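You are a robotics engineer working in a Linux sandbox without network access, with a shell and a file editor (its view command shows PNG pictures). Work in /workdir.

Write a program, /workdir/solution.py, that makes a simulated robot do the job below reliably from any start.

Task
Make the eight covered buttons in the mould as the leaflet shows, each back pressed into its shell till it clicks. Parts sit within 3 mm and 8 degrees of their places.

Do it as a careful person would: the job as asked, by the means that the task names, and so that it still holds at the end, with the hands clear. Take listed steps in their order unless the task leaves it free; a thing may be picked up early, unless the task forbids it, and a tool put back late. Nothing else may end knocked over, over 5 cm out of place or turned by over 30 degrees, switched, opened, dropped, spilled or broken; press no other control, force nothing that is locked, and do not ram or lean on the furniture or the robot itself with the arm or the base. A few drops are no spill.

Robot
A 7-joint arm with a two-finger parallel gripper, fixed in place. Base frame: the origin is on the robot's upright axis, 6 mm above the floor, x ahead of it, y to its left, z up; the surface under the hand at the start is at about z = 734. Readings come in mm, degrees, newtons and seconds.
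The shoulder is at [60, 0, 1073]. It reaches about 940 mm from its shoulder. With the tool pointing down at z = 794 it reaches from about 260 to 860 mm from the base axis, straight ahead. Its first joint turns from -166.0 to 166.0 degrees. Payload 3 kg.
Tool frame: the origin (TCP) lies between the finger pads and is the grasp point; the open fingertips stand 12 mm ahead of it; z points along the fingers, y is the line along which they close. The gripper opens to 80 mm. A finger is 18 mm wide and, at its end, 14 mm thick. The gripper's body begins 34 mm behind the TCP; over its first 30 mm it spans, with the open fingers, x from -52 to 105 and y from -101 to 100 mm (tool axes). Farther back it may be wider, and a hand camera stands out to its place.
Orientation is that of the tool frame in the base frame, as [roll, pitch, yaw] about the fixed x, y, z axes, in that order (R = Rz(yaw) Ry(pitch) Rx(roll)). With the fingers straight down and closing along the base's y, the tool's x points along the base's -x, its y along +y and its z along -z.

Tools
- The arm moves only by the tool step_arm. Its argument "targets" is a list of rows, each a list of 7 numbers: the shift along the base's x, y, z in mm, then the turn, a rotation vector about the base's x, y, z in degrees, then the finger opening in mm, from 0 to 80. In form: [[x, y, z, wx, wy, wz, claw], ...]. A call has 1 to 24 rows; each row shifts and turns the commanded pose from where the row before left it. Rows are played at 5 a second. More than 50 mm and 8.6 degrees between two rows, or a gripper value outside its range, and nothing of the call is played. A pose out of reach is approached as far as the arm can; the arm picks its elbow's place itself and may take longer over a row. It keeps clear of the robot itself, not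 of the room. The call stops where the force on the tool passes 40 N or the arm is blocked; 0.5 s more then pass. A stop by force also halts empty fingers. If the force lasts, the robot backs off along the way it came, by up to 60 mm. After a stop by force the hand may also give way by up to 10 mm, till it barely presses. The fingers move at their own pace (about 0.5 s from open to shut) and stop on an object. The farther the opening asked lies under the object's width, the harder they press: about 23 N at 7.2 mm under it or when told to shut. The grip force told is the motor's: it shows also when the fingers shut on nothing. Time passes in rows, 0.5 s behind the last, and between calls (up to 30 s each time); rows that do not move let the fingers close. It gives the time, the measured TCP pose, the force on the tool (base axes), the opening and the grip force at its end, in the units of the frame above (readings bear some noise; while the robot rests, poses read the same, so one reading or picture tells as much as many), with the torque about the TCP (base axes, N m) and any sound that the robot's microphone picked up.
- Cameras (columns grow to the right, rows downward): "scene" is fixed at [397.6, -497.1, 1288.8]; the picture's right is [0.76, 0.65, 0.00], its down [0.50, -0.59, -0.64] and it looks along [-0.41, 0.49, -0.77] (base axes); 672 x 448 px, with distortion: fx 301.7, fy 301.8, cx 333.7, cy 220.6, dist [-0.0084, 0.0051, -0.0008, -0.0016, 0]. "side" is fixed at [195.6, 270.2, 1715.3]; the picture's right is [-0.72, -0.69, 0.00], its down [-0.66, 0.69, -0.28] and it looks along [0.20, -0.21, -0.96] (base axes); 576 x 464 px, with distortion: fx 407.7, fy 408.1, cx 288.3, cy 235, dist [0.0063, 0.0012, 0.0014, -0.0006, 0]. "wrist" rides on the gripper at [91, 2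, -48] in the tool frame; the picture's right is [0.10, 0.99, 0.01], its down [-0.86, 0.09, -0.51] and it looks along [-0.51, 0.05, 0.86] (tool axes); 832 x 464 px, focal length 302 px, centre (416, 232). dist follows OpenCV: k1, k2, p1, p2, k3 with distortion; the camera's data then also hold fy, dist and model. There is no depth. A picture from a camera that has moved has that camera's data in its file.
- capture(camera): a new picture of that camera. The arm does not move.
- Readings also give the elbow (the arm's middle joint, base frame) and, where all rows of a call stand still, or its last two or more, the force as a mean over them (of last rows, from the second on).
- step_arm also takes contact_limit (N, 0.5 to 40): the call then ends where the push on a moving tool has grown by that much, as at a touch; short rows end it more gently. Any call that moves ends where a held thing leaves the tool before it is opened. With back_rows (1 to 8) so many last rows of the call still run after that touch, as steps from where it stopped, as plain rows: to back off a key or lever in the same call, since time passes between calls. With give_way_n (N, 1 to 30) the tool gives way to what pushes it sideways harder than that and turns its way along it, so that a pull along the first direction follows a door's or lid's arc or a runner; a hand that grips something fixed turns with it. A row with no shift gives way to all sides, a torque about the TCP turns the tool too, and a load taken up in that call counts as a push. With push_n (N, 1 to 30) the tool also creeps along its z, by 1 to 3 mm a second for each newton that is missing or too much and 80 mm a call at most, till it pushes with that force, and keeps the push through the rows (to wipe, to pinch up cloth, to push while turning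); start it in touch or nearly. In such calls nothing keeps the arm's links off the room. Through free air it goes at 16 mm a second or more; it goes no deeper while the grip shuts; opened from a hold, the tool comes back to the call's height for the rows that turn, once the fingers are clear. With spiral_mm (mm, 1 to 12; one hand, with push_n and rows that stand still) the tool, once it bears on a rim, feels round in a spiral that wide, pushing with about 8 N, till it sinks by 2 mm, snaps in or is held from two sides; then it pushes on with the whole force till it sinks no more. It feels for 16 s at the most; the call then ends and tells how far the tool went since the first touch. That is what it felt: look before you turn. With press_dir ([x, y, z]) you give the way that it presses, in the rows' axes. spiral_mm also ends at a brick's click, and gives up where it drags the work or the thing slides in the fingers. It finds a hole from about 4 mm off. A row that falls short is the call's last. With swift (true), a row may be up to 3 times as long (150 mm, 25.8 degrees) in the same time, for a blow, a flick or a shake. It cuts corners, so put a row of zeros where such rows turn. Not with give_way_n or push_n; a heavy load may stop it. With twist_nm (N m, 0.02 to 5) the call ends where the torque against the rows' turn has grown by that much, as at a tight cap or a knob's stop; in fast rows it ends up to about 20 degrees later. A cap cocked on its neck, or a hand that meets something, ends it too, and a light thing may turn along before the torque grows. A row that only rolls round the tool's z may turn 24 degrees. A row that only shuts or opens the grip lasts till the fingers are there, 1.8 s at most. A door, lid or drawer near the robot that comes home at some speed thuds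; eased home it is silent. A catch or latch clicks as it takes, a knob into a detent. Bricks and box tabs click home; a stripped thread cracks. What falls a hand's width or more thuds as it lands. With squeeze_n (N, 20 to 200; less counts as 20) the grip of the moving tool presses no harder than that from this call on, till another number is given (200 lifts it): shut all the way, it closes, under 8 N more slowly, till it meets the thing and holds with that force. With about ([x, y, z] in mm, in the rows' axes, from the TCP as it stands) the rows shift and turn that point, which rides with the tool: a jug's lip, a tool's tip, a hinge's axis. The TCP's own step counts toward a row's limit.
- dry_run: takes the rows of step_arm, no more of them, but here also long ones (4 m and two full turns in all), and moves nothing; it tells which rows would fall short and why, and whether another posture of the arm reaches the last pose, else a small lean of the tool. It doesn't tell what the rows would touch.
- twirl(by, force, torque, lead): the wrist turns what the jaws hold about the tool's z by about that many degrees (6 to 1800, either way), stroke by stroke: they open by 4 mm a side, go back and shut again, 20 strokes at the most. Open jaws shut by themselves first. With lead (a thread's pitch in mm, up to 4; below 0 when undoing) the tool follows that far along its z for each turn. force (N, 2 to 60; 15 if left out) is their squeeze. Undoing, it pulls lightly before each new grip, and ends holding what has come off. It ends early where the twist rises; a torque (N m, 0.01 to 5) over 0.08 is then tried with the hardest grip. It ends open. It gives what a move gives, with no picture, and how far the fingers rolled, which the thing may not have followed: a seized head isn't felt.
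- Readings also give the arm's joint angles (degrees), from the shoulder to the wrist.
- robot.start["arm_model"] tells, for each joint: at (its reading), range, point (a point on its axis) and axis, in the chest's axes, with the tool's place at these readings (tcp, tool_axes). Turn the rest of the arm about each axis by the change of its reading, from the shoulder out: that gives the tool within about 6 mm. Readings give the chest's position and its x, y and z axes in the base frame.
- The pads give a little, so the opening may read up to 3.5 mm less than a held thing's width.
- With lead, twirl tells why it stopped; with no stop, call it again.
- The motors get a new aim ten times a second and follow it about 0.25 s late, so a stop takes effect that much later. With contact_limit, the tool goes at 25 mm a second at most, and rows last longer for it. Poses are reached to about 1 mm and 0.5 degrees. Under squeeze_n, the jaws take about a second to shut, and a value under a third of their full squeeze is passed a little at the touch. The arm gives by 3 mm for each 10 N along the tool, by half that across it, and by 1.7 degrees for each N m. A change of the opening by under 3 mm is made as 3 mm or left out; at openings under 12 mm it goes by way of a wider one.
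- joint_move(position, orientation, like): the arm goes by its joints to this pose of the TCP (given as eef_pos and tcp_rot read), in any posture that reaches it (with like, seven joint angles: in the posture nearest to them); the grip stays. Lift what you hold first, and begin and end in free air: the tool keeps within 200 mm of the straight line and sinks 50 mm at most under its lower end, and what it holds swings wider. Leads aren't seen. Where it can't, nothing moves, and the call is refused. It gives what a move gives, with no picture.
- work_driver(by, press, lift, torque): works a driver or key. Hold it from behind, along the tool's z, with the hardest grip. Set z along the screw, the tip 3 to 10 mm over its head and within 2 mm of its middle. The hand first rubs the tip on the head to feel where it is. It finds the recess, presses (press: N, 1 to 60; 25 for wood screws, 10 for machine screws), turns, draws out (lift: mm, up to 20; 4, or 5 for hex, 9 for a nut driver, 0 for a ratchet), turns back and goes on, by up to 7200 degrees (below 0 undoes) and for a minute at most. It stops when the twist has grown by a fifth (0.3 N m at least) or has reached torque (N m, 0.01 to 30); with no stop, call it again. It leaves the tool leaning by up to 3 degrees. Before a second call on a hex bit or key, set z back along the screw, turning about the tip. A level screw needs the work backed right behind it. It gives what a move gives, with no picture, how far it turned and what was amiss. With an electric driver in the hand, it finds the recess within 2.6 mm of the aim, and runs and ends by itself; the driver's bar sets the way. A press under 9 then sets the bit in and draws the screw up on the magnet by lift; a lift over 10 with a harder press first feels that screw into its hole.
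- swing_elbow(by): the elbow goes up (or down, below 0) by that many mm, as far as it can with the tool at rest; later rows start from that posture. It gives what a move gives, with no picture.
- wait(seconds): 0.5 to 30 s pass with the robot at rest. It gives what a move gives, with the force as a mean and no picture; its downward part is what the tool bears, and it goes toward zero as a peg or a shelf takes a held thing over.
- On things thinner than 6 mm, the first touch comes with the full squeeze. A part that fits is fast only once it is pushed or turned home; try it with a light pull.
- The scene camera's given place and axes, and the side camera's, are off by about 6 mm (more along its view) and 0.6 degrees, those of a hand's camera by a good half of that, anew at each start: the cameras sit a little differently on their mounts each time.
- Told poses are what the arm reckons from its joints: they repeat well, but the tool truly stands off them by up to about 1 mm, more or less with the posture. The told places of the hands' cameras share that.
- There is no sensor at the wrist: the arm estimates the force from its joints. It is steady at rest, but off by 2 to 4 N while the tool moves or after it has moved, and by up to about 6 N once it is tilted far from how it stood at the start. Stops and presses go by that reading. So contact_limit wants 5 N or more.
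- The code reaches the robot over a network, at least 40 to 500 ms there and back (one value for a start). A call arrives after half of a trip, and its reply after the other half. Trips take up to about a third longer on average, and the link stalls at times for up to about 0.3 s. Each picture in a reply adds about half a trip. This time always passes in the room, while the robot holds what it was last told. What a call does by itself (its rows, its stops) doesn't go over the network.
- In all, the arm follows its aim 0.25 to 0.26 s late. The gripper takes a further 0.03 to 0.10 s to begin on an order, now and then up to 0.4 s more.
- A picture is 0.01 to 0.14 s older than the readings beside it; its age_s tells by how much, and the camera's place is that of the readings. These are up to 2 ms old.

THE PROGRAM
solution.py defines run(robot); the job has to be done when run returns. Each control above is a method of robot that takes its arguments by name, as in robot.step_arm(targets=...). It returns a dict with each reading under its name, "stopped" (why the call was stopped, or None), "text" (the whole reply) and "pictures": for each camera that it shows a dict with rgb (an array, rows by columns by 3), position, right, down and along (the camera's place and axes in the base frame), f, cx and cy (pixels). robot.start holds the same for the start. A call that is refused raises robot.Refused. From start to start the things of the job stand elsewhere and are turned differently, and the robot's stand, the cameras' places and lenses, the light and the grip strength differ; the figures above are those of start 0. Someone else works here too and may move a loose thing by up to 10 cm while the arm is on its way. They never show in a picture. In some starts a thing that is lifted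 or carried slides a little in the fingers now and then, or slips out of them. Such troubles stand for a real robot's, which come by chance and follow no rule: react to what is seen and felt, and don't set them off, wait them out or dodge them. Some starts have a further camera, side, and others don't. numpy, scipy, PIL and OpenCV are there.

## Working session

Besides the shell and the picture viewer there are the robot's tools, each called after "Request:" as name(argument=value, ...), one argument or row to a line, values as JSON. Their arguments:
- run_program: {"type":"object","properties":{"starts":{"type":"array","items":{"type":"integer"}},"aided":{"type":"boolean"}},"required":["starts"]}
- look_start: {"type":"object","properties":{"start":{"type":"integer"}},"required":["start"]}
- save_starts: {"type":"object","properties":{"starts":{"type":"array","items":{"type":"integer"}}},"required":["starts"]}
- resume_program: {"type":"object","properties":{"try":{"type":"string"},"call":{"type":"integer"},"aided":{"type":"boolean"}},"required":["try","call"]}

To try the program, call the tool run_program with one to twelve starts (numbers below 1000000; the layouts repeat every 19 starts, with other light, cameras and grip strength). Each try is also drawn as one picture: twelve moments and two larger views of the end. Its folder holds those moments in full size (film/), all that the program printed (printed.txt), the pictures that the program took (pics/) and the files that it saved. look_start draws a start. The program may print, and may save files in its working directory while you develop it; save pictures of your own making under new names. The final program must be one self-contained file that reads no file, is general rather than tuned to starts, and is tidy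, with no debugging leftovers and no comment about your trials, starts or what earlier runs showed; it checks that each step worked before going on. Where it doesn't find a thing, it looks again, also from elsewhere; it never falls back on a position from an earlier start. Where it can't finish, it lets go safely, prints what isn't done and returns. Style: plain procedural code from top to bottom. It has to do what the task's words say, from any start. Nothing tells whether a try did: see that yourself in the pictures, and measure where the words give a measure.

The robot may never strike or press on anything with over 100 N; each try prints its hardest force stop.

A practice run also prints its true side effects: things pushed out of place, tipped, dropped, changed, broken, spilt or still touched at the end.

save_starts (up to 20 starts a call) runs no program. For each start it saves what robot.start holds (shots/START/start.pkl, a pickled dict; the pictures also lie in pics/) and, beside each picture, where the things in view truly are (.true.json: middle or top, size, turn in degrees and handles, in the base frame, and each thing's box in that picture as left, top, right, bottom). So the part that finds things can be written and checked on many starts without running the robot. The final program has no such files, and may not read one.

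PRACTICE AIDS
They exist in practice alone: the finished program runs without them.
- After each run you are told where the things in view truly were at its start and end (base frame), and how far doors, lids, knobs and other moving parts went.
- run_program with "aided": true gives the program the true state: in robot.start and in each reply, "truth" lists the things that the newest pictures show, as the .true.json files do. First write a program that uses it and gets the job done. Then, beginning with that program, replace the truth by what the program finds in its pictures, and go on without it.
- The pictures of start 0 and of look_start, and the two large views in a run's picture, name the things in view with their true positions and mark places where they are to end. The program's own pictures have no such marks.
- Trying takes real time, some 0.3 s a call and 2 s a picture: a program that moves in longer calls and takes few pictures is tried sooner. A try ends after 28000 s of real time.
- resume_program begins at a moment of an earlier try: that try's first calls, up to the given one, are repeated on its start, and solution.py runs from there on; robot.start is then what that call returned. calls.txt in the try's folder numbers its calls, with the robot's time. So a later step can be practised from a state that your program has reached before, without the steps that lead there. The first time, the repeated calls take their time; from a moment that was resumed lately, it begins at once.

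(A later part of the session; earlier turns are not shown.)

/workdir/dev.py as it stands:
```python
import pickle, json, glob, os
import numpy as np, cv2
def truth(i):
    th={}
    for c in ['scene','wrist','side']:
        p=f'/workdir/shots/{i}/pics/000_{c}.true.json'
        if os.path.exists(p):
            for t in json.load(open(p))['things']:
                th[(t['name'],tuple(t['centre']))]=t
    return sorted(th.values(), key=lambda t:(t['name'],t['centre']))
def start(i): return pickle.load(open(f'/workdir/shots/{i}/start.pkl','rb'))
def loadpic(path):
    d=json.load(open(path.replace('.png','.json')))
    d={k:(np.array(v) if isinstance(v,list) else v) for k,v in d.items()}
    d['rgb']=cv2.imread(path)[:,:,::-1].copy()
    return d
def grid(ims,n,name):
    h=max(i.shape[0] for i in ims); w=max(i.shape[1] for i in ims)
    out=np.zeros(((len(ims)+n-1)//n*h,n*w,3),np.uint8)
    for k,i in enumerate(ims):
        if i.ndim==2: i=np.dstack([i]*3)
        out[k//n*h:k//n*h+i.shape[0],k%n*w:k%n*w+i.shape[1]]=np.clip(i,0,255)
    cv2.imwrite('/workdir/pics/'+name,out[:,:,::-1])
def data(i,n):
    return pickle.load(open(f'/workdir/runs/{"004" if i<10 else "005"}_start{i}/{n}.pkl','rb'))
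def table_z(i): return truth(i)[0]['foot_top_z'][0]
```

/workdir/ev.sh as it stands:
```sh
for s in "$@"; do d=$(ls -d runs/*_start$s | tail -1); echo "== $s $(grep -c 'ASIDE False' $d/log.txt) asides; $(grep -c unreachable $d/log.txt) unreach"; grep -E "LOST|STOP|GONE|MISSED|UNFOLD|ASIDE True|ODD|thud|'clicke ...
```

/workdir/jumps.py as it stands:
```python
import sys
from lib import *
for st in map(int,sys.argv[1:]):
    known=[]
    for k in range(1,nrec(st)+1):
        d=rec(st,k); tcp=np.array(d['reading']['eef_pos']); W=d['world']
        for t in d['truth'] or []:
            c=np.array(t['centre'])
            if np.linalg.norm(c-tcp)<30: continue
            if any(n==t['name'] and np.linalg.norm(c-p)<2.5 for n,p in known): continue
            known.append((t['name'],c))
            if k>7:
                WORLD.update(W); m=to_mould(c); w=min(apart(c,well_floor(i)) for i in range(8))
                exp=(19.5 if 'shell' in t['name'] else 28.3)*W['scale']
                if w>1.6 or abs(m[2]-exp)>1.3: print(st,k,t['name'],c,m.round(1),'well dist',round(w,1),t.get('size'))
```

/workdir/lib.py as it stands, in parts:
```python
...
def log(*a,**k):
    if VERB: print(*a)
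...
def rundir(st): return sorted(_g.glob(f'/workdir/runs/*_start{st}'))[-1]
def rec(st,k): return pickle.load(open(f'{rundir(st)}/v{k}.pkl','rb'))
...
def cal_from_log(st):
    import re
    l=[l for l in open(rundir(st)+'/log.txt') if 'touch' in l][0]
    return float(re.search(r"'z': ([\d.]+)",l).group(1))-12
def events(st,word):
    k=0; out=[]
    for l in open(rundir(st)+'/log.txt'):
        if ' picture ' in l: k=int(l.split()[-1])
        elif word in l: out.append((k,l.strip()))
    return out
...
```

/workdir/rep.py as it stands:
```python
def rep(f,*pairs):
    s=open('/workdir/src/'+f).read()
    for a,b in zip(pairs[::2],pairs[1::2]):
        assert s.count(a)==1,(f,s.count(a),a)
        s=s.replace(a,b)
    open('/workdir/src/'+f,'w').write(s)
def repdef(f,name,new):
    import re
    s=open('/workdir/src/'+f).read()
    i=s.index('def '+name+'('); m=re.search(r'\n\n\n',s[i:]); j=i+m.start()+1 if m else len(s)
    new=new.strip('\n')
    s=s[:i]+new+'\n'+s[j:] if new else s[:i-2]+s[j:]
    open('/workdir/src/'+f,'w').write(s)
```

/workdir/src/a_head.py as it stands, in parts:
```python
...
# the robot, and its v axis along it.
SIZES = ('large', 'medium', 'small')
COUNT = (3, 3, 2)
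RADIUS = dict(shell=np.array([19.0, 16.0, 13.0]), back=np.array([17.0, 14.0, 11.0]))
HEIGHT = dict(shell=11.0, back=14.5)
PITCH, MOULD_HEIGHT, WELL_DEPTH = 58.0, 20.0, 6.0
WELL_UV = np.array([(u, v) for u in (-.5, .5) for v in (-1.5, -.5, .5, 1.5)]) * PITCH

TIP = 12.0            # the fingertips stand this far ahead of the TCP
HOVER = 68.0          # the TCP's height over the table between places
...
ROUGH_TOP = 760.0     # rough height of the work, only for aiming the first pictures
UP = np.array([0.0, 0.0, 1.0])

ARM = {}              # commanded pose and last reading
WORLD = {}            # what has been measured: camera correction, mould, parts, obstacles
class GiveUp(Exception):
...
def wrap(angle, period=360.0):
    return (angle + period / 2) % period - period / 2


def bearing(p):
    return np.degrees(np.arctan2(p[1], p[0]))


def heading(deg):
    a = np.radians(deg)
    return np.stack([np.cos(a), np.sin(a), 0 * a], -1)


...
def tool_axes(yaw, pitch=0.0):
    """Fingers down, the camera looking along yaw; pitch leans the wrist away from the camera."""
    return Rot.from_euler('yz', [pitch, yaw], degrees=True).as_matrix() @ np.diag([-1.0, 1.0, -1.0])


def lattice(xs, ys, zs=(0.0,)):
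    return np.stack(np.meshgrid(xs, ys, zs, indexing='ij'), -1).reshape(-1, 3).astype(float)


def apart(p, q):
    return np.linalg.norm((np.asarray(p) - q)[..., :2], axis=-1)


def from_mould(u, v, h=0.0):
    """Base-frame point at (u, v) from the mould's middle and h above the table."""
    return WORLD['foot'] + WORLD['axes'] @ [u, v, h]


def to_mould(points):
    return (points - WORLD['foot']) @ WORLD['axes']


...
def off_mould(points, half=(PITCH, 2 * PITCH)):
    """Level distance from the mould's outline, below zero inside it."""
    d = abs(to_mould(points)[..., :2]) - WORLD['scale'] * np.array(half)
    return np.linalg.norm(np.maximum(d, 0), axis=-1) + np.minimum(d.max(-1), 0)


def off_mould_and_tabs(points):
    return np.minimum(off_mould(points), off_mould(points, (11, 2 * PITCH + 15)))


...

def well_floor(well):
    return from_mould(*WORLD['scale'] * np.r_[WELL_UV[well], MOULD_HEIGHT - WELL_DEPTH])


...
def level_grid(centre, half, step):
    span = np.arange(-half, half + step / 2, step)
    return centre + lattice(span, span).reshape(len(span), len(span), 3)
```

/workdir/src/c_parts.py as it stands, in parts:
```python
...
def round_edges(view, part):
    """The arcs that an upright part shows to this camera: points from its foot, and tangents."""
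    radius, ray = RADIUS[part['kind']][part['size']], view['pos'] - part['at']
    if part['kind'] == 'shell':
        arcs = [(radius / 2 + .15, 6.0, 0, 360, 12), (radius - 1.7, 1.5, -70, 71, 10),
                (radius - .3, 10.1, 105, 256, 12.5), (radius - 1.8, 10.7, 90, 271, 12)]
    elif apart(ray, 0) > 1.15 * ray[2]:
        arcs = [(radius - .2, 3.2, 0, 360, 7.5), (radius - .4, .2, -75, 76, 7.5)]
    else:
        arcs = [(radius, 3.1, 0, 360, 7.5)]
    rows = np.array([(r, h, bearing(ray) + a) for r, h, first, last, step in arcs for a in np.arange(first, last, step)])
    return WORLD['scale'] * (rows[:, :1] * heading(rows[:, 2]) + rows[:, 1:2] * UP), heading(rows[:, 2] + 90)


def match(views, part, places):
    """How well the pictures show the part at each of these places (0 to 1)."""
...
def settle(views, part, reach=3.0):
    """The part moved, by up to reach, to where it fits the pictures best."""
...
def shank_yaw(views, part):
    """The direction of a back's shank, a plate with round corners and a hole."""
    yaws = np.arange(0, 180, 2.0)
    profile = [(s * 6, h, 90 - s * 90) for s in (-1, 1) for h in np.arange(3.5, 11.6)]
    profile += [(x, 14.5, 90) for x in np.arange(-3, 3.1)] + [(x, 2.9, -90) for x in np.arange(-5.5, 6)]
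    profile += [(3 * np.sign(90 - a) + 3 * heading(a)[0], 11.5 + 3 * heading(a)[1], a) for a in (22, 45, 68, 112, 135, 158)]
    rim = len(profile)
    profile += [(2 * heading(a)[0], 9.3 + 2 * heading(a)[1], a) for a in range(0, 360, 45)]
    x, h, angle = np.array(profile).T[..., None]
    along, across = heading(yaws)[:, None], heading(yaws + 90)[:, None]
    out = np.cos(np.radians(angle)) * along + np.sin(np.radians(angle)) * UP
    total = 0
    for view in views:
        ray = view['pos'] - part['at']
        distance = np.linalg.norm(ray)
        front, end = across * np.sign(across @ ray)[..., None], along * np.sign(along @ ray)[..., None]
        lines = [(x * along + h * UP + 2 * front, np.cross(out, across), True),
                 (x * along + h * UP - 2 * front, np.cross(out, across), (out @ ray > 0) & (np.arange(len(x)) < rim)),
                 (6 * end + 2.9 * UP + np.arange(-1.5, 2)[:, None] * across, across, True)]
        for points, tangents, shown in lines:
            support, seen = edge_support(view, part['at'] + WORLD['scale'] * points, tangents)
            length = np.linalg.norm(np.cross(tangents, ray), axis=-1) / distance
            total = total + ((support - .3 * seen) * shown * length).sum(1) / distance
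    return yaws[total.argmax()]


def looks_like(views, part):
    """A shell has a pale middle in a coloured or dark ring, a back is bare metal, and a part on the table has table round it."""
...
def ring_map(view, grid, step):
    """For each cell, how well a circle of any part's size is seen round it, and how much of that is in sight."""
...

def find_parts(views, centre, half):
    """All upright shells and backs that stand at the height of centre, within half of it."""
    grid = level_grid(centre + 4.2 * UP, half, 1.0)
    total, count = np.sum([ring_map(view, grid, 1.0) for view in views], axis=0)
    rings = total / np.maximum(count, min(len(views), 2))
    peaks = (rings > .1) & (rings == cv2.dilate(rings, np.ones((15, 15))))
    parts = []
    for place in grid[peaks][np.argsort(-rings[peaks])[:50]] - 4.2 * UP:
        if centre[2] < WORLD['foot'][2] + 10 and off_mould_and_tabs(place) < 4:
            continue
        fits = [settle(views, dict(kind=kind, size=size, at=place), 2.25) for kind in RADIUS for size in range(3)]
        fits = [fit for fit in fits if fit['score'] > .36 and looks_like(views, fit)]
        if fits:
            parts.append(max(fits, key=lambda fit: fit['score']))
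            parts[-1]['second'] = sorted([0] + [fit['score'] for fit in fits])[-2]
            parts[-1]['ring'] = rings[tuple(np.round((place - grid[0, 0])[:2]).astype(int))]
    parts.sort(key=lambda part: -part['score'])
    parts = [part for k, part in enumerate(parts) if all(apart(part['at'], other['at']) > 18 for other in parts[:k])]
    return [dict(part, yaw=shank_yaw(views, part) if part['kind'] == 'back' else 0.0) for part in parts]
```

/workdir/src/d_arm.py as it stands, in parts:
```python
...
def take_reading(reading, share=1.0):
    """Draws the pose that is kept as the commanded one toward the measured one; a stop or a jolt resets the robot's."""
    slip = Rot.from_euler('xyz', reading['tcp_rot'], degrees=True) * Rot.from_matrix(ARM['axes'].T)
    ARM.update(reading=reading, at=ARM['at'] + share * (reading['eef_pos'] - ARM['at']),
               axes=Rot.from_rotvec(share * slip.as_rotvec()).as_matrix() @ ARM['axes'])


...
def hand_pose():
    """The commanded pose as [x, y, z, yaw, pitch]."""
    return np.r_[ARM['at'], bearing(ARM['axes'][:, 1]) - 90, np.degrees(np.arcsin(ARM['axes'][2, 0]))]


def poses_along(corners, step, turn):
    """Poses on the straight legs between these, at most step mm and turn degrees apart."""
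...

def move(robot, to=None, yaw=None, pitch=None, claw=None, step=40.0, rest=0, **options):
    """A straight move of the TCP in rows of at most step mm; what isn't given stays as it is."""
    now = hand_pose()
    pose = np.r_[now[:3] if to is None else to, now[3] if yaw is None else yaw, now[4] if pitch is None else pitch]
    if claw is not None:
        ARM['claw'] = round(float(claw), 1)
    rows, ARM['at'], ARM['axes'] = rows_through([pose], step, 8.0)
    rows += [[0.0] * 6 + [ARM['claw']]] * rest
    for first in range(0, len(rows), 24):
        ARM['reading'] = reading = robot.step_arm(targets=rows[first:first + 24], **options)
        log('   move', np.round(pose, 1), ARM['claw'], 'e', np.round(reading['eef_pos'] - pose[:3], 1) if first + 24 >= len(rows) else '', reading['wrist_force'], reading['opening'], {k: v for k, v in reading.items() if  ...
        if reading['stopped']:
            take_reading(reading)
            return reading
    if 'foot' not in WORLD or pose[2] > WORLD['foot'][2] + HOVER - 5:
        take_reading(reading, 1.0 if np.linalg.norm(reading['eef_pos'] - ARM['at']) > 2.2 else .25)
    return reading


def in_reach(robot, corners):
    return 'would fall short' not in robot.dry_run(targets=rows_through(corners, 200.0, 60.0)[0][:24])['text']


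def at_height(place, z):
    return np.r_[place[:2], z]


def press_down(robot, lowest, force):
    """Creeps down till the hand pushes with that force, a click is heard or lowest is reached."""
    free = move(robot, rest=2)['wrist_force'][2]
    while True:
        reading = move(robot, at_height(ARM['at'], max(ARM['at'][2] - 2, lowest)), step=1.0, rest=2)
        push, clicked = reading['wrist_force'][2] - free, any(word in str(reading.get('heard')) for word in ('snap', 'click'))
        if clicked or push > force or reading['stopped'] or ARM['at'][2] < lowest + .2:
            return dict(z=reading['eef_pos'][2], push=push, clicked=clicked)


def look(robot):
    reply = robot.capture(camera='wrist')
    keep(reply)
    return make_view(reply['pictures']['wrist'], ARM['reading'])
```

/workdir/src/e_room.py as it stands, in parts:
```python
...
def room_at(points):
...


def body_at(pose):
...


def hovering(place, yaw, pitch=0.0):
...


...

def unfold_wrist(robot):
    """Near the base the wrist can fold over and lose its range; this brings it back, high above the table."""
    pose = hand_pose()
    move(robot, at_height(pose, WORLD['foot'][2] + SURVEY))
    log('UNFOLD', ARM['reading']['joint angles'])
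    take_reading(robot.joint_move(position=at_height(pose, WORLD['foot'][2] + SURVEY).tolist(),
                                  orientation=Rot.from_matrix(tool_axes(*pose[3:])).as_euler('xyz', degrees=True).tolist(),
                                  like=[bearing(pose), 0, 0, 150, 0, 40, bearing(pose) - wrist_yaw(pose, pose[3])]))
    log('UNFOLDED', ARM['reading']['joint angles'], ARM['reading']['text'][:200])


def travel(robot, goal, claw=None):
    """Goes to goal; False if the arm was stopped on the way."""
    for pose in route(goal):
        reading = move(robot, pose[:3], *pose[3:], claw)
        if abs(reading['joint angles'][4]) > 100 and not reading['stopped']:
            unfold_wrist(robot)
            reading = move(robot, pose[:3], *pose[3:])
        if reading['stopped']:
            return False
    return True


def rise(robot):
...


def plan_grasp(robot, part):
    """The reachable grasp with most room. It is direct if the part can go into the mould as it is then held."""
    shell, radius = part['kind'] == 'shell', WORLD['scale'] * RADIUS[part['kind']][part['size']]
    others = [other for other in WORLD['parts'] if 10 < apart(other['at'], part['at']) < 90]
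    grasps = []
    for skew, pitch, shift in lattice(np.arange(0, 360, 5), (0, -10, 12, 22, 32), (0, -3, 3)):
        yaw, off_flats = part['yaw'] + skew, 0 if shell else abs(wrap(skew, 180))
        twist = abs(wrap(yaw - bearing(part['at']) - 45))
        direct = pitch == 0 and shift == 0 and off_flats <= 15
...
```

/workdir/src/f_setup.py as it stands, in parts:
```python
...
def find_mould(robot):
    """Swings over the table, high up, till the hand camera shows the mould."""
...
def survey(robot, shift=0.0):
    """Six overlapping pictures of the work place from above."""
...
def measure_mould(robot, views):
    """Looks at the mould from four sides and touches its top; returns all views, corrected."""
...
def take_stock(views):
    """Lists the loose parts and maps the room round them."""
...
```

View /workdir/pics/t.png

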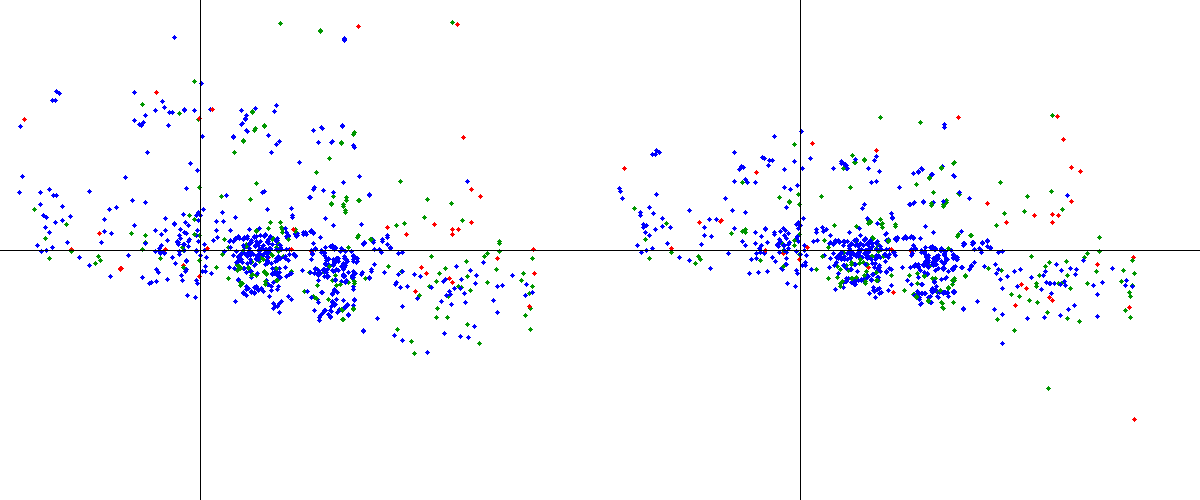

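```bash
cd /workdir && python3 jumps.py 121 | head; python3 - <<'E'
from lib import *
for k in (51,):
    d=rec(121,k); print(d['reading']['eef_pos'], d['reading'].get('heard'), [(t['name'],t['centre'],t['tilt']) for t in d['truth'] if 'medium button back' in t['name']])
for st in range(115,126):
    for k,l in events(st,'in hand'):
        d=rec(st,k); tcp=np.array(d['reading']['eef_pos']); t=min(d['truth'],key=lambda t:np.linalg.norm(tcp-t['centre']))
        o=Rot.from_euler('xyz',d['reading']['tcp_rot'],degrees=True).as_matrix().T@(t['centre']-tcp)
        hz=float(l.split()[-1].strip(']')) if l.split()[-1]!=']' else float(l.split()[-2])
        dz=tcp[2]-t['foot_top_z'][0]-hz
        if abs(o[0])>1.6 or abs(dz)>1.8 or t['tilt']>2: print(st,k,l[:70],o.round(1),round(dz,1),t['tilt'])
E
awk '/LOST/,0' runs/013_start121/log.txt | grep -E "stock|=====|near" | cut -c1-150 | head -12; grep -B12 -A8 "STOP" runs/013_start124/log.txt | cut -c1-130
```

```text
121 43 large button back [546. 238. 751.] [ 39.5 180.9   7.4] well dist 93.3 [34.0, 34.0, 15.0]
121 51 medium button back [412.  43. 751.] [-84.3 -20.8   7.4] well dist 55.6 [28.0, 28.0, 15.0]
121 65 small button back [ 380. -117.  751.] [-108.  -182.2    7.4] well dist 122.6 [22.0, 22.0, 15.0]
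121 69 small button back [ 548. -113.  751.] [  59.6 -169.6    7.4] well dist 86.9 [22.0, 22.0, 15.0]
[420.7, 68.5, 811.3] None [('medium button back', [412.0, 43.0, 751.0], 0), ('medium button back', [467.0, 32.0, 772.0], 0), ('medium button back', [575.0, 381.0, 751.0], 0)]
119 43 269 in hand large back [1.5 0.  0. ] 0.61 0.61 hang [-0.43 -0.   17.95 [-0.5  0.1 13.1] 2.2 1
119 46 305 in hand medium back [2.  0.5 0. ] 0.6 0.55 hang [-0.24 -0.   17.75 [-0.  -0.5 13.1] 2.4 1
123 53 362 in hand medium back [0.25 0.   0.  ] 0.61 0.61 hang [ 0.22 -0.   1 [ 2.1  0.  11.1] 0.3 0
382 near [('medium back', array([575.87, 380.46, 743.65]), 14.0, 0.77, 0.49, array([0.74, 0.92, 0.56, 1.  ]))]
412 ===== back 6
430 stock back 1 [411.52  43.11 743.65] [-85. -21.   0.] 138.0 0.69 [0.76 0.98 0.86 1.  ]
430 stock back 2 [ 278.07 -110.89  743.65] [-210. -181.    0.] 178.0 0.59 [0.72 1.   0.72 1.  ]
430 stock back 2 [ 606.52 -112.44  743.65] [ 118. -166.    0.] 132.0 0.47 [0.86 0.97 0.61 0.99]
444 near [('medium back', array([411.07,  44.01, 743.65]), 136.0, 0.84, 0.48, array([0.89, 0.97, 0.99, 1.  ]))]
469 ===== back 2
475 near [('small back', array([ 278.62, -111.19,  743.65]), 2.0, 0.63, 0.55, array([0.95, 0.99, 0.38, 1.  ]))]
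502 near [('small back', array([ 380.03, -116.48,  743.65]), 138.0, 0.77, 0.42, array([0.85, 0.98, 0.74, 1.  ]))]
528 ===== back 4
531 near [('small back', array([ 607.27, -111.99,  743.65]), 134.0, 0.73, 0.47, array([0.66, 0.94, 0.41, 1.  ]))]
553 near [('small back', array([ 548.24, -113.61,  743.65]), 130.0, 0.74, 0.47, array([0.68, 0.93, 0.45, 1.  ]))]
377 near [('medium back', array([313.41, 395.27, 747.53]), 26.0, 0.85, 0.53, array([0.86, 0.98, 1.06, 1.  ]))]
377 plan {'pose': array([313.4, 395.3, 765.3, 206. ,   0. ]), 'width': 12.0, 'direct': True, 'cost': -17.8, 'gap': 20, 'room': 72.
379    move [313.4 395.3 783.3 206.    0. ] 12.0 e [0.4 0.  0.1] [1.3, -0.3, -0.5] 13.6  
381    move [ 313.4  395.3  765.3 -154.    -0.1] 12.0 e [0.6 0.  0.4] [2.2, 0.8, -0.6] 13.6  
382    move [ 313.4  395.2  765.3 -154.    -0.1] 0.0 e [0.6 0.1 0.5] [2.2, 0.8, -0.6] 3.5  
383    move [ 313.4  395.2  815.5 -154.    -0.1] 0.0 e [-0.  -0.1  0.3] [0.2, -0.7, -0.6] 3.5  
386    move [299.5 555.1 815.5 127.6   0. ] 0.0 e [ 0.   0.1 -0.1] [-0.5, -0.6, -1.2] 3.5  
386    picture 54
386 in hand medium back [-0.5  0.   0. ] 0.65 0.65 hang [-0.53 -0.   18.27]
387    move [ 299.8  554.6  794.2 -232.5    0. ] 0.0 e [0.3 0.1 0.2] [-1.0, 0.4, 0.1] 3.5  
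388    move [ 299.8  554.6  794.3 -232.5    0. ] 0.0 e [0.3 0.1 0.1] [-1.0, 0.4, 0.1] 3.5  
389    move [ 299.8  554.6  792.3 -232.5    0. ] 0.0 e [-0.  -0.  -0.1] [0.0, 0.3, 0.0] 3.5  
390    move [ 299.8  554.6  790.3 -232.5    0. ] 0.0 e [0.4 0.6 1.1] [2.7, 0.5, 0.5] 3.5 {'stops so far': '1, the hardest at 40 N'
390 press {'z': 791.4, 'push': 0.4, 'clicked': False} 788.2348856232363
391    move [ 300.2  555.2  791.4 -232.5   -0. ] 0.0 e [ 0.  -0.1 -0.1] [2.8, 0.6, 0.5] 3.5 {'stops so far': '1, the hardest at 40
392    move [ 300.2  555.2  815.5 -232.5   -0. ] 0.0 e [-0.3 -0.2  0.1] [1.2, -0.3, -2.8] 3.5 {'stops so far': '1, the hardest at 
393    move [ 231.3  612.5  815.5 -224.8   -0. ] 0.0 e [ 0.1 -0.2 -0.1] [0.4, -0.8, -1.2] 3.5 {'stops so far': '1, the hardest at 
394    move [ 231.3  612.5  775.8 -224.8   -0.1] 0.0 e [-0.1 -0.3  0.8] [-1.1, -1.6, -0.4] 3.5 {'stops so far': '1, the hardest at
396    move [ 231.3  612.5  775.8 -224.8   -0.1] 0.0 e [-0.2 -0.6  0.6] [-1.3, -1.8, -0.6] 3.5 {'stops so far': '1, the hardest at
397    move [ 231.3  612.5  773.8 -224.8   -0.1] 0.0 e [-0.5 -0.5  0.3] [-1.2, -0.9, -1.2] 3.5 {'stops so far': '1, the hardest at
398    move [ 231.3  612.5  771.8 -224.8   -0.1] 0.0 e [-0.2 -0.5 -0.2] [-0.4, -0.4, -0.2] 3.5 {'stops so far': '1, the hardest at
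```

```bash
cd /workdir && python3 - <<'E'
from lib import *
import re
S={'shell':[], 'back':[]}; P=[]
for st in list(range(109,126)):
    for k,l in events(st,'in well'):
        w=re.sub(r'[\[\]]',' ',l).split(); S[w[3]].append([st,k,np.hypot(float(w[5]),float(w[6])),float(w[8]),abs(float(w[9])),w[10]=='True',*map(float,w[11:14])])
    L=open(rundir(st)+'/log.txt').read().split('\n'); r=[]
    for i,l in enumerate(L):
        if ' press {' in l:
            f=max(float(re.findall(r'\[[-\d.]+, [-\d.]+, ([-\d.]+)\]',x)[0]) for x in L[i-3:i]); z=float(re.search(r"'z': ([\d.]+)",l).group(1))-float(l.split()[-1]); r.append(f'{f:.0f}/{z:.1f}')
    print(st,' '.join(r))
for k,a in S.items():
    a=np.array(a); print(k,len(a),'min',a.min(0)[2:],'max',a.max(0)[2:],'p90',np.percentile(a,90,axis=0)[2:5]); print(a[(a[:,5]==0)|(a[:,2]>1.5)|(a[:,4]>7)])
E
```

```text
109 11/-0.1 20/1.0 19/-0.2 21/-0.1 16/-0.1 23/-0.1 15/-0.2 15/0.0
110 21/-0.1
111 22/0.0 22/-0.1 15/-0.2 16/-0.2 17/0.0 25/-0.2 19/-0.1 12/-0.1
112 22/-0.0 25/-0.1 21/-0.3 22/-0.1 24/-0.0 23/-0.2 14/-0.1 13/2.1
113 15/0.2 20/-0.1 18/-0.1 16/-0.2 18/1.6 20/-0.2 17/-0.1 16/0.3
114 16/1.5 17/0.1 15/-0.2 15/-0.2 21/-0.4 18/-0.3 22/0.0 16/0.1
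115 17/-0.2 21/0.1 20/-0.3 20/0.1 19/0.1 20/-0.6 16/-0.1 17/-0.5
116 18/0.1 18/-0.5 21/0.2 18/-0.2 24/-0.1 20/0.1 12/0.2 18/0.3
117 20/-0.6 16/-0.2 17/-0.2 20/-0.2 18/-0.9 22/-0.3 11/0.2 15/-1.6
118 21/-0.0 19/-0.0 18/0.1 21/-0.1 19/-0.0 22/-0.4 17/-0.2 20/-0.2
119 20/-0.2 16/-0.9 22/1.8 17/2.2 18/-0.0 19/-0.3 14/-0.0 23/-0.6
120 
121 13/-0.2 18/-0.3 16/-0.1 22/0.2 18/-0.3 16/-0.1 19/-0.2 13/-0.3
122 22/-0.5 19/-1.0 20/-0.0 19/0.1 14/-0.1 22/-0.1 17/-0.2 17/-0.0
123 14/-1.0 12/0.7 22/-0.1 19/0.2 22/-0.0 15/-0.3 21/-0.8 12/0.2
124 16/-0.3 20/-0.0 14/-0.2 22/0.2 0/3.2 16/0.1 14/-0.2 22/-0.0 19/-0.2
125 17/-0.3 20/-0.0 14/-0.0 20/0.1 23/0.2 22/-0.2 19/-0.1 19/-0.1
shell 136 min [0.   0.69 0.   1.   2.99 0.08 0.03] max [ 1.48  0.86  0.    1.   15.33  0.99  0.19] p90 [0.91 0.84 0.  ]
[]
back 121 min [0.   0.53 0.09 1.   0.75 0.83 0.39] max [ 1.81  0.77 89.44  1.    1.12  0.98  0.7 ] p90 [0.85 0.71 2.95]
[[109.    46.     1.81   0.53   4.8    1.     0.87   0.91   0.45]
 [117.    54.     0.21   0.68  89.44   1.     0.92   0.9    0.45]]
```

```bash
cd /workdir && python3 - <<'E'
from rep import *
# ---- head
rep('a_head.py',"SIZES = (","KINDS = ('shell', 'back')\nSIZES = (",
"TIP = 12.0 ","SHOULDER = np.array([60.0, 0.0, 1073.0])\nWRIST = 207.0         # the wrist lies this far behind the TCP\nTIP = 12.0 ")
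repdef('a_head.py','well_floor','''
def at_home(kind, well):
    """A part as it sits in this well. A part's place is the middle of its foot, its lean a rotation vector."""
    height = MOULD_HEIGHT - WELL_DEPTH + (7 if kind == 'back' else 0)
    return dict(kind=kind, size=WORLD['well_sizes'][well], at=from_mould(*WORLD['scale'] * np.r_[WELL_UV[well], height]),
                yaw=WORLD['yaw'] + 90, lean=np.zeros(3))


def seated():
    return [at_home(kind, well) for well, count in enumerate(WORLD['filled']) for kind in KINDS[:count]]


def radius_of(part):
    return WORLD['scale'] * RADIUS[part['kind']][part['size']]


def axis_of(part):
    return Rot.from_rotvec(part['lean'], degrees=True).apply(UP)


def name_of(part):
    return f"{SIZES[part['size']]} {part['kind']}"
''')
# ---- parts
repdef('c_parts.py','find_parts','''
def ring_peaks(views, centre, half):
    """The places at the height of centre, within half of it, that have something round about them; the best first."""
    grid = level_grid(centre + 4.2 * UP, half, 1.0)
    total, count = np.sum([ring_map(view, grid, 1.0) for view in views], axis=0)
    rings = total / np.maximum(count, min(len(views), 2))
    peaks = (rings > .1) & (rings == cv2.dilate(rings, np.ones((15, 15))))
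    return grid[peaks][np.argsort(-rings[peaks])[:50]] - 4.2 * UP


def find_parts(views, centre, half):
    """All shells and backs that stand on the table within half of centre."""
    parts = []
    for place in ring_peaks(views, at_height(centre, WORLD['foot'][2]), half):
        if off_mould_and_tabs(place) < 4:
            continue
        fits = [settle(views, dict(kind=kind, size=size, at=place, lean=np.zeros(3)), 2.25) for kind in KINDS for size in range(3)]
        fits = [fit for fit in fits if fit['score'] > .36 and looks_like(views, fit)]
        if fits:
            parts.append(max(fits, key=lambda fit: fit['score']))
    parts.sort(key=lambda part: -part['score'])
    parts = [part for k, part in enumerate(parts) if all(apart(part['at'], other['at']) > 18 for other in parts[:k])]
    return [dict(part, yaw=shank_yaw(views, part)) for part in parts]


def levelled(views, part):
    """The views as they would be if everything were tipped about the part till it lies level."""
    tip = Rot.from_rotvec(-part['lean'], degrees=True).as_matrix()
    return [dict(view, pos=part['at'] + tip @ (view['pos'] - part['at']), R=tip @ view['R']) for view in views]


def fit_leaning(views, part, shifts, leans):
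    """The part moved by that one of the shifts and that one of the leans which fit the pictures best."""
    fits = []
    for lean in part['lean'] + leans:
        places = part['at'] + Rot.from_rotvec(-lean, degrees=True).apply(shifts)
        score = match(levelled(views, dict(part, lean=lean)), part, places)
        fits.append(dict(part, at=part['at'] + shifts[score.argmax()], lean=lean, score=score.max()))
    return max(fits, key=lambda fit: fit['score'])


def settle_leaning(views, part):
    """The part moved and tipped a little, to where it fits the pictures best. It keeps these for a later look."""
    steps = np.arange(-2, 3)
    for size in (1.0, 1.0, .4):
        part = fit_leaning(views, part, .8 * size * lattice(steps, steps, steps), 4 * size * lattice(steps, steps))
    return dict(part, yaw=shank_yaw(levelled(views, part), part), views=views)


def find_strays(views, part, centre):
    """Parts like this one that lie near centre at any height and slant, such as on the mould; the best fit first."""
    above = min(views, key=lambda view: apart(view['pos'], centre))
    strays = []
    for place in ring_peaks([above], at_height(centre, WORLD['foot'][2] + MOULD_HEIGHT), 90)[:20]:
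        ray = (above['pos'] - place) / (above['pos'] - place)[2]
        shifts = lattice(*[np.arange(-3, 4, 1.5)] * 2, np.arange(-MOULD_HEIGHT, 15, 2)) @ [[1, 0, 0], [0, 1, 0], ray]
        fit = fit_leaning(views, dict(part, at=place, lean=np.zeros(3)), shifts, lattice(*[np.arange(-36, 37, 12)] * 2))
        fit = settle_leaning(views, fit)
        like = looks_like(levelled(views, fit), fit)
        log('   stray?', name_of(fit), to_mould(fit['at']), fit['lean'], round(fit['score'], 2), like, fit.get('dbg'))
        if fit['score'] > .45 and like:
            strays.append(fit)
    return sorted(strays, key=lambda fit: -fit['score'])
''')
rep('c_parts.py','''    yaws = np.arange(0, 180, 2.0)
''','''    if part['kind'] == 'shell':
        return 0.0
    yaws = np.arange(0, 180, 2.0)
''')
# ---- arm
rep('d_arm.py',"""        take_reading(reading, 1.0 if np.linalg.norm(reading['eef_pos'] - ARM['at']) > 2.2 else .25)
""","""        if abs((reading['elbow'] - SHOULDER) @ heading(bearing(pose[:3] - SHOULDER) + 90)) > 130:
            reading = raise_elbow(robot)
        take_reading(reading, 1.0 if np.linalg.norm(reading['eef_pos'] - ARM['at']) > 2.2 else .25)
""",
"def move(robot, to","""def raise_elbow(robot):
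    \"\"\"The elbow drifts sideways in work near the base and does not come back by itself.\"\"\"
    try:
        r = robot.swing_elbow(by=300)
        log('ELBOW', ARM['reading']['joint angles'], r['joint angles'], np.round(r['eef_pos'] - ARM['at'], 1), r['stopped'])
        return r
    except robot.Refused as why:
        log('ELBOW', why)
        return ARM['reading']


def move(robot, to""")
repdef('d_arm.py','press_down','''
def press_down(robot, lowest, force):
    """Creeps down till the hand pushes with that force, a click is heard or lowest is reached."""
    free, stops = move(robot, rest=2)['wrist_force'][2], 0
    while True:
        reading = move(robot, at_height(ARM['at'], max(ARM['at'][2] - 2, lowest)), step=1.0, rest=2)
        push, clicked = reading['wrist_force'][2] - free, any(word in str(reading.get('heard')) for word in ('snap', 'click'))
        stops += bool(reading['stopped'])
        if clicked or push > force or stops > 1 or 'left the tool' in str(reading['stopped']) or ARM['at'][2] < lowest + .2:
            return dict(z=reading['eef_pos'][2], push=push, clicked=clicked)
''')
# ---- room
repdef('e_room.py','unfold_wrist','')
repdef('e_room.py','route','''
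def cramped(pose):
    """By how much the wrist is nearer to the shoulder than it can be with the elbow upright."""
    return max(330 - apart(pose[:3] - WRIST * tool_axes(*pose[3:])[:, 2], SHOULDER), 0)


def route(goal):
    """The poses on the way to goal: straight if there is room, else turning the hand in front of the mould."""
    start = hand_pose()
    room, cramp = np.transpose([(room_at(body_at(pose)).min(), cramped(pose)) for pose in [start] + poses_along([start, goal], 15.0, 8.0)])
    if min(room) >= min(20, room[0], room[-1]) - 1 and max(cramp) <= max(25, cramp[0], cramp[-1]) + 1:
        return [goal]
    hub = from_mould(-40, 0)
    return [hovering(hub, start[3]), hovering(hub, goal[3]), goal]
''')
repdef('e_room.py','is_over','''
def alike(pose, other):
    return apart(pose[:3], other[:3]) < 6 and abs(wrap(pose[3:] - other[3:])).max() < 21
''')
repdef('e_room.py','travel','''
def travel(robot, goal, claw=None):
    """Goes to goal; False if the arm was stopped on the way."""
    return not any(move(robot, pose[:3], *pose[3:], claw)['stopped'] for pose in route(goal))
''')
repdef('e_room.py','plan_grasp','''
def finger_gap(pose, width, part):
    """The room that the open fingers have beside the other parts and the mould."""
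    tips = pose[:3] + lattice((-9.5, 0, 9.5), np.linspace(-1, 1, 15) * (width / 2 + 17), [TIP]) @ tool_axes(*pose[3:]).T
    discs = [(other, radius_of(other)) for other in WORLD['parts']]
    if to_mould(tips)[:, 2].min() < WORLD['scale'] * MOULD_HEIGHT:
        gaps = [off_mould_and_tabs(tips).min()]
    else:
        gaps = []
        discs += [(other, radius_of(other) if other['kind'] == 'shell' else 6) for other in seated()]
    gaps += [apart(tips, other['at']).min() - radius for other, radius in discs
             if 10 < apart(other['at'], part['at']) < 90 and other['at'][2] + WORLD['scale'] * HEIGHT[other['kind']] > tips[:, 2].min()]
    return min(gaps + [20])


def plan_grasp(robot, part):
    """The reachable grasp with most room. It is direct if the part can go into the mould as it is then held."""
    shell, stray, axis, now = part['kind'] == 'shell', 'views' in part, axis_of(part), hand_pose()
    grasps = []
    for skew, pitch, shift in lattice(np.arange(0, 360, 5), (0, -10, 12, 22, 32), (0, -3, 3)):
        yaw, off_flats = part['yaw'] + skew, 0 if shell else abs(wrap(skew, 180))
        twist = abs(wrap(yaw - bearing(part['at']) - 45))
        direct = pitch == 0 and shift == 0 and off_flats <= 15 and not stray
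        width = 2 * radius_of(part) + 8 if shell else 12 + min(off_flats / 4, 9) + 3 * stray
        slant = abs(axis @ tool_axes(yaw, pitch))
        lift = 7.0 * WORLD['scale'] if stray else 5.8 if not shell else 4.5 if pitch == 0 else 2.5
        pose = np.r_[part['at'] + shift * heading(yaw) + (slant @ [9, 0, TIP] + lift) * axis, yaw, pitch]
        body = body_at(pose)
        if twist > 152 or cramped(pose) > 45 or (to_mould(body)[:, 2] < np.where(off_mould(body) < 10, 44, 18)).any():
            continue
        gap, room = finger_gap(pose, width, part), room_at(body).min()
        cost = 10 * max(4 - gap, 0) ** 2 + .3 * max(10 - gap, 0) + .1 * max(12 - room, 0) ** 2 + .05 * max(40 - room, 0)
        cost += .03 * off_flats ** 2 if direct else 25 + 10 * np.sin(np.radians(2 * off_flats))
        cost += slant @ [90 if stray else 30, 150, 0] + 3 * abs(shift) + .02 * twist + cramped(pose)
        cost += 6 * (off_mould(part['at'] - (radius_of(part) + 15) * heading(yaw)) < 0)
        cost += 50 * sum(alike(pose, failed) for failed in WORLD['failed']) - 20 * alike(pose, now)
        grasps.append(dict(pose=pose, width=width, direct=direct, cost=cost, gap=gap, room=room))
    grasps.sort(key=lambda grasp: grasp['cost'])
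    while grasps:
        pose = grasps[0]['pose']
        beyond = pose + np.r_[8 * heading(bearing(pose)), 0, 0]
        if in_reach(robot, route(hovering(pose, *pose[3:])) + [pose, beyond]):
            log('plan', {k: np.round(v, 1) if k != 'direct' else v for k, v in grasps[0].items()})
            return grasps[0]
        log('   unreachable', pose)
        grasps = [grasp for grasp in grasps if grasp['pose'][4] != pose[4] or abs(wrap(grasp['pose'][3] - pose[3])) > 16]
    return None
''')
E
cat > src/g_work.py <<'E'


# ---------------------------------------------------------------- keeping track of the parts

def forget(place):
    WORLD['parts'] = [part for part in WORLD['parts'] if apart(part['at'], place) > 14]


def note(parts):
    for part in parts:
        forget(part['at'])
        WORLD['parts'].append(part)


def such_as(part, parts):
    return [other for other in parts if name_of(other) == name_of(part)]


def is_missing(part):
    return len(such_as(part, WORLD['parts'] + seated())) < COUNT[part['size']]


def seen_at_home(views, home):
    fit = settle(views, home, 6.0)
    like = looks_like(views, fit)
    log('in well', name_of(home), fit['at'] - home['at'], round(fit['score'], 2), wrap(shank_yaw(views, fit) - home['yaw'], 180) * (home['kind'] == 'back'), like, fit.get('dbg'))
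    return apart(fit['at'], home['at']) < 2.2 and fit['score'] > .45 and like


def look_round(robot, place):
    """Five pictures of a place: from straight above it and from four sides."""
    move(robot, at_height(ARM['at'], WORLD['foot'][2] + 160))
    views = []
    for u, v, pitch in ((65, 0, 22), (65, -90, 22), (-15, 0, 16), (65, 90, 22), (125, 0, 34)):
        move(robot, at_height(place + WORLD['axes'] @ [u, v, 0], WORLD['foot'][2] + 160), WORLD['yaw'], pitch, 80)
        views.append(look(robot))
    move(robot, from_mould(-40, 0, 160), pitch=0)
    rise(robot)
    return views


def search(robot, part):
    """Looks for a missing part: all over the table, then where it was lost, then on the mould."""
    log('SEARCH', name_of(part))
    take_stock(survey(robot))
    rise(robot)
    for place in WORLD['lost'].get(name_of(part), []) + [from_mould(0, -PITCH), from_mould(0, PITCH)]:
        if not is_missing(part):
            break
        views = look_round(robot, place)
        check_shells(views, [well for well in range(8) if apart(at_home('shell', well)['at'], place) < 90])
        for stray in find_strays(views, part, place):
            known = [other['at'] for other in WORLD['parts'] + seated() if other['kind'] == part['kind']]
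            if is_missing(part) and all(np.linalg.norm(stray['at'] - at) > 4.5 for at in known):
                log('STRAY', name_of(stray), stray['at'], stray['lean'], stray['yaw'], stray['score'])
                WORLD['parts'].append(stray)


def check_shells(views, wells):
    for well in wells:
        if WORLD['filled'][well] < 2:
            WORLD['filled'][well] = int(seen_at_home(views, at_home('shell', well)))


# ---------------------------------------------------------------- handling a part

def holding(part):
    """Whether the fingers hold the part; if not, the place is kept for the search."""
    held = ARM['reading']['opening'] > ARM['claw'] + (3.0 if part['kind'] == 'shell' else 1.2)
    if not held:
        log('LOST', name_of(part))
        WORLD['lost'][name_of(part)] = [ARM['at']]
    return held


def approach(robot, part):
    """Hovers over the part and looks till place and grasp agree. Returns both, or None if it has gone."""
    for looks in range(5):
        grasp = plan_grasp(robot, part)
        if not grasp:
            break
        if looks and alike(grasp['pose'], hand_pose()):
            return part, grasp
        if not travel(robot, hovering(grasp['pose'], *grasp['pose'][3:]), grasp['width']):
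            WORLD['failed'].append(grasp['pose'])
            return None
        view = look(robot)
        if 'views' in part:
            fit = settle_leaning(part['views'] + [view, view], part)
            near = [fit] if settle(levelled([view], fit), fit)['score'] > .36 else []
        else:
            near = find_parts([view], part['at'], 110)
        log('near', [(name_of(p), p['at'], p['yaw'], p['lean'], round(p['score'], 2), p['dbg']) for p in near])
        same = [other for other in such_as(part, near) if apart(other['at'], part['at']) < 14]
        forget(part['at'])
        note([other for other in near if all(apart(other['at'], known['at']) > 14 for known in WORLD['parts'])] + same)
        if not same:
            log('GONE')
            return None
        part = same[0]
    forget(part['at'])
    return None


def pick(robot, part, grasp):
    """Grips and lifts the part. Returns it with its foot's place and its axis in the tool's frame, or None."""
    at = grasp['pose'][:3]
    move(robot, at + 18 * UP, *grasp['pose'][3:], grasp['width'], step=16.0)
    if move(robot, at, step=3.0, rest=1, contact_limit=9)['stopped']:
        grasp['direct'] = False
        move(robot, ARM['at'] + UP)
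    if ARM['at'][2] < at[2] + 4:
        move(robot, claw=2 * radius_of(part) - 11 if part['kind'] == 'shell' else 0)
        forget(part['at'])
        if holding(part):
            part = dict(part, hang=(part['at'] - ARM['reading']['eef_pos']) @ ARM['axes'] * [1, 0, 1], axis=axis_of(part) @ ARM['axes'])
            rise(robot)
            return part
        move(robot, claw=grasp['width'])
    log('MISSED')
    WORLD['failed'].append(grasp['pose'])
    rise(robot)
    return None


def sits_as_gripped(view, part):
    """Whether the held part shows where it was gripped, and so has not slid in the fingers."""
    expected = ARM['reading']['eef_pos'] + ARM['axes'] @ part['hang']
    shifts = lattice(np.arange(-12, 12, .25), np.arange(-1.5, 1.6, .5))
    score = match([view], dict(part, at=expected), expected + shifts @ ARM['axes'].T)
    log('in hand', name_of(part), shifts[score.argmax()], score.max().round(2), score[abs(shifts[:, 0]) < 1.8].max().round(2), 'hang', part['hang'])
    near = (shifts[:, 0] > (-3.3 if part['kind'] == 'shell' else -2.3)) & (shifts[:, 0] < 1.8)
    return score[near].max() > max(.35, .9 * score.max())


def let_go(robot, part):
    move(robot, claw=ARM['reading']['opening'] + (8 if part['kind'] == 'shell' else 11))
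    rise(robot)


def set_aside(robot, part):
    """Stands the held part on a roomy spot of the table, where it can be gripped afresh."""
    rise(robot)
    if not holding(part):
        return
    spots = WORLD['foot'] + lattice(np.arange(-200, 101, 10), np.arange(-260, 261, 10)) @ WORLD['axes'].T
    free = [off_mould_and_tabs(spots), room_at(spots) - 85, 190 - abs(apart(spots, SHOULDER) - 480)]
    free = np.min(free + [apart(spots, other['at']) - 20 for other in WORLD['parts']], axis=0)
    now, pitch = hand_pose(), np.clip(np.degrees(np.arctan2(part['axis'][0], -part['axis'][2])), -10, 32)
    for spot in spots[np.argsort(apart(spots, now[:3]) / 100 - np.minimum(free, 50))[:60:4]]:
        hover = hovering(spot, now[3] + bearing(spot) - bearing(now), pitch)
        hang = tool_axes(*hover[3:]) @ part['hang']
        if in_reach(robot, route(hover) + [np.r_[spot - hang[2] * UP, hover[3:]]]):
            break
    arrived = travel(robot, hover)
    if not holding(part):
        return
    if not arrived:
        raise GiveUp('the arm was stopped on its way')
    move(robot, spot + (10 - hang[2]) * UP, step=15.0)
    if holding(part):
        press_down(robot, spot[2] - hang[2], 4)
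    note([dict(kind=part['kind'], size=part['size'], at=at_height(spot + hang, spot[2]), yaw=hover[3], lean=np.zeros(3), score=1.0)])
    let_go(robot, part)


def bring(robot, home, yaw):
    """Fetches a part and holds it level over its home. Returns it, or None with the hand empty."""
    if is_missing(home):
        search(robot, home)
    wanted = such_as(home, WORLD['parts'])
    found = wanted and approach(robot, max(wanted, key=lambda part: ('views' in part, part['score'])))
    part = found and pick(robot, *found)
    if not part:
        return None
    if holding(part) and found[1]['direct'] and (part['kind'] == 'shell' or ARM['reading']['opening'] < 4.8):
        if travel(robot, hovering(home['at'], yaw)) and holding(part) and sits_as_gripped(look(robot), part):
            return part
    log('ASIDE', found[1]['direct'], ARM['reading']['opening'])
    set_aside(robot, part)
    return None


# ---------------------------------------------------------------- the leaflet's steps

def seat_shell(robot, well):
    """One try at laying a shell into this well."""
    home = at_home('shell', well)
    part = bring(robot, home, WORLD['yaw'] + 45)
    if not part:
        return
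    lowest = at_height(home['at'] - ARM['axes'] @ part['hang'], home['at'][2] + WELL_DEPTH * WORLD['scale'] + TIP + 1)
    if move(robot, lowest + 15 * UP, step=10.0)['stopped'] or move(robot, lowest, step=1.5, rest=1, contact_limit=9)['stopped']:
        set_aside(robot, part)
        return
    let_go(robot, part)
    WORLD['lost'][name_of(part)] = [home['at']]
    check_shells([look(robot)], [well])


def seat_back(robot, well):
    """One try at pressing a back into the shell in this well, with its shank along the mould."""
    home = at_home('back', well)
    part = bring(robot, home, home['yaw'])
    if not part:
        return
    seat = home['at'] - ARM['axes'] @ part['hang']
    if not (move(robot, seat + 16 * UP, step=8.0)['stopped'] or move(robot, seat + 6 * UP, step=2.0, contact_limit=9)['stopped']):
        press = press_down(robot, seat[2] - 16, 32)
        log('press', press, seat[2])
        move(robot, at_height(ARM['at'], press['z']), step=3.0)
        if press['clicked']:
            let_go(robot, part)
            WORLD['filled'][well] = 2
            return
    set_aside(robot, part)
    check_shells(look_round(robot, home['at']), [well])
E
cat > src/z_run.py <<'E'


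def fill_mould(robot, count):
    """Brings each well up to count parts, the large wells first, and returns pictures of the result."""
    for _ in range(2):
        for well in np.argsort(WORLD['well_sizes'], kind='stable'):
            log('=====', count, well)
            for _ in range(TRIES):
                if WORLD['filled'][well] < count:
                    (seat_shell, seat_back)[WORLD['filled'][well]](robot, well)
        views = look_round(robot, WORLD['foot'])
        check_shells(views, range(8))
        if min(WORLD['filled']) >= count:
            break
    return views


def run(robot):
    ARM.update(at=np.zeros(3), axes=np.eye(3), claw=80.0)
    WORLD.update(camera=np.zeros(6), filled=[0] * 8, lost={}, failed=[])
    take_reading(robot.start)
    views = measure_mould(robot, [find_mould(robot)] + survey(robot))
    take_stock(views[1:7])
    rise(robot)
    fill_mould(robot, 1)
    views = fill_mould(robot, 2)
    for well in range(8):
        if not seen_at_home(views, at_home('back', well)) or WORLD['filled'][well] < 2:
            print('not done', well)
E
python3 - <<'E'
from rep import *
rep('a_head.py',"UP = np.array([0.0, 0.0, 1.0])","TRIES = 7             # grips spent on one step before the next is taken up\nUP = np.array([0.0, 0.0, 1.0])")
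E
sh build.sh; sed -i 's/UNFOLD|/SEARCH|STRAY|/' ev.sh; sed -i 's/unreach"; /unreach; $(grep -c ELBOW $d\/log.txt) elbow"; /' ev.sh
```

```text
(no output)
```

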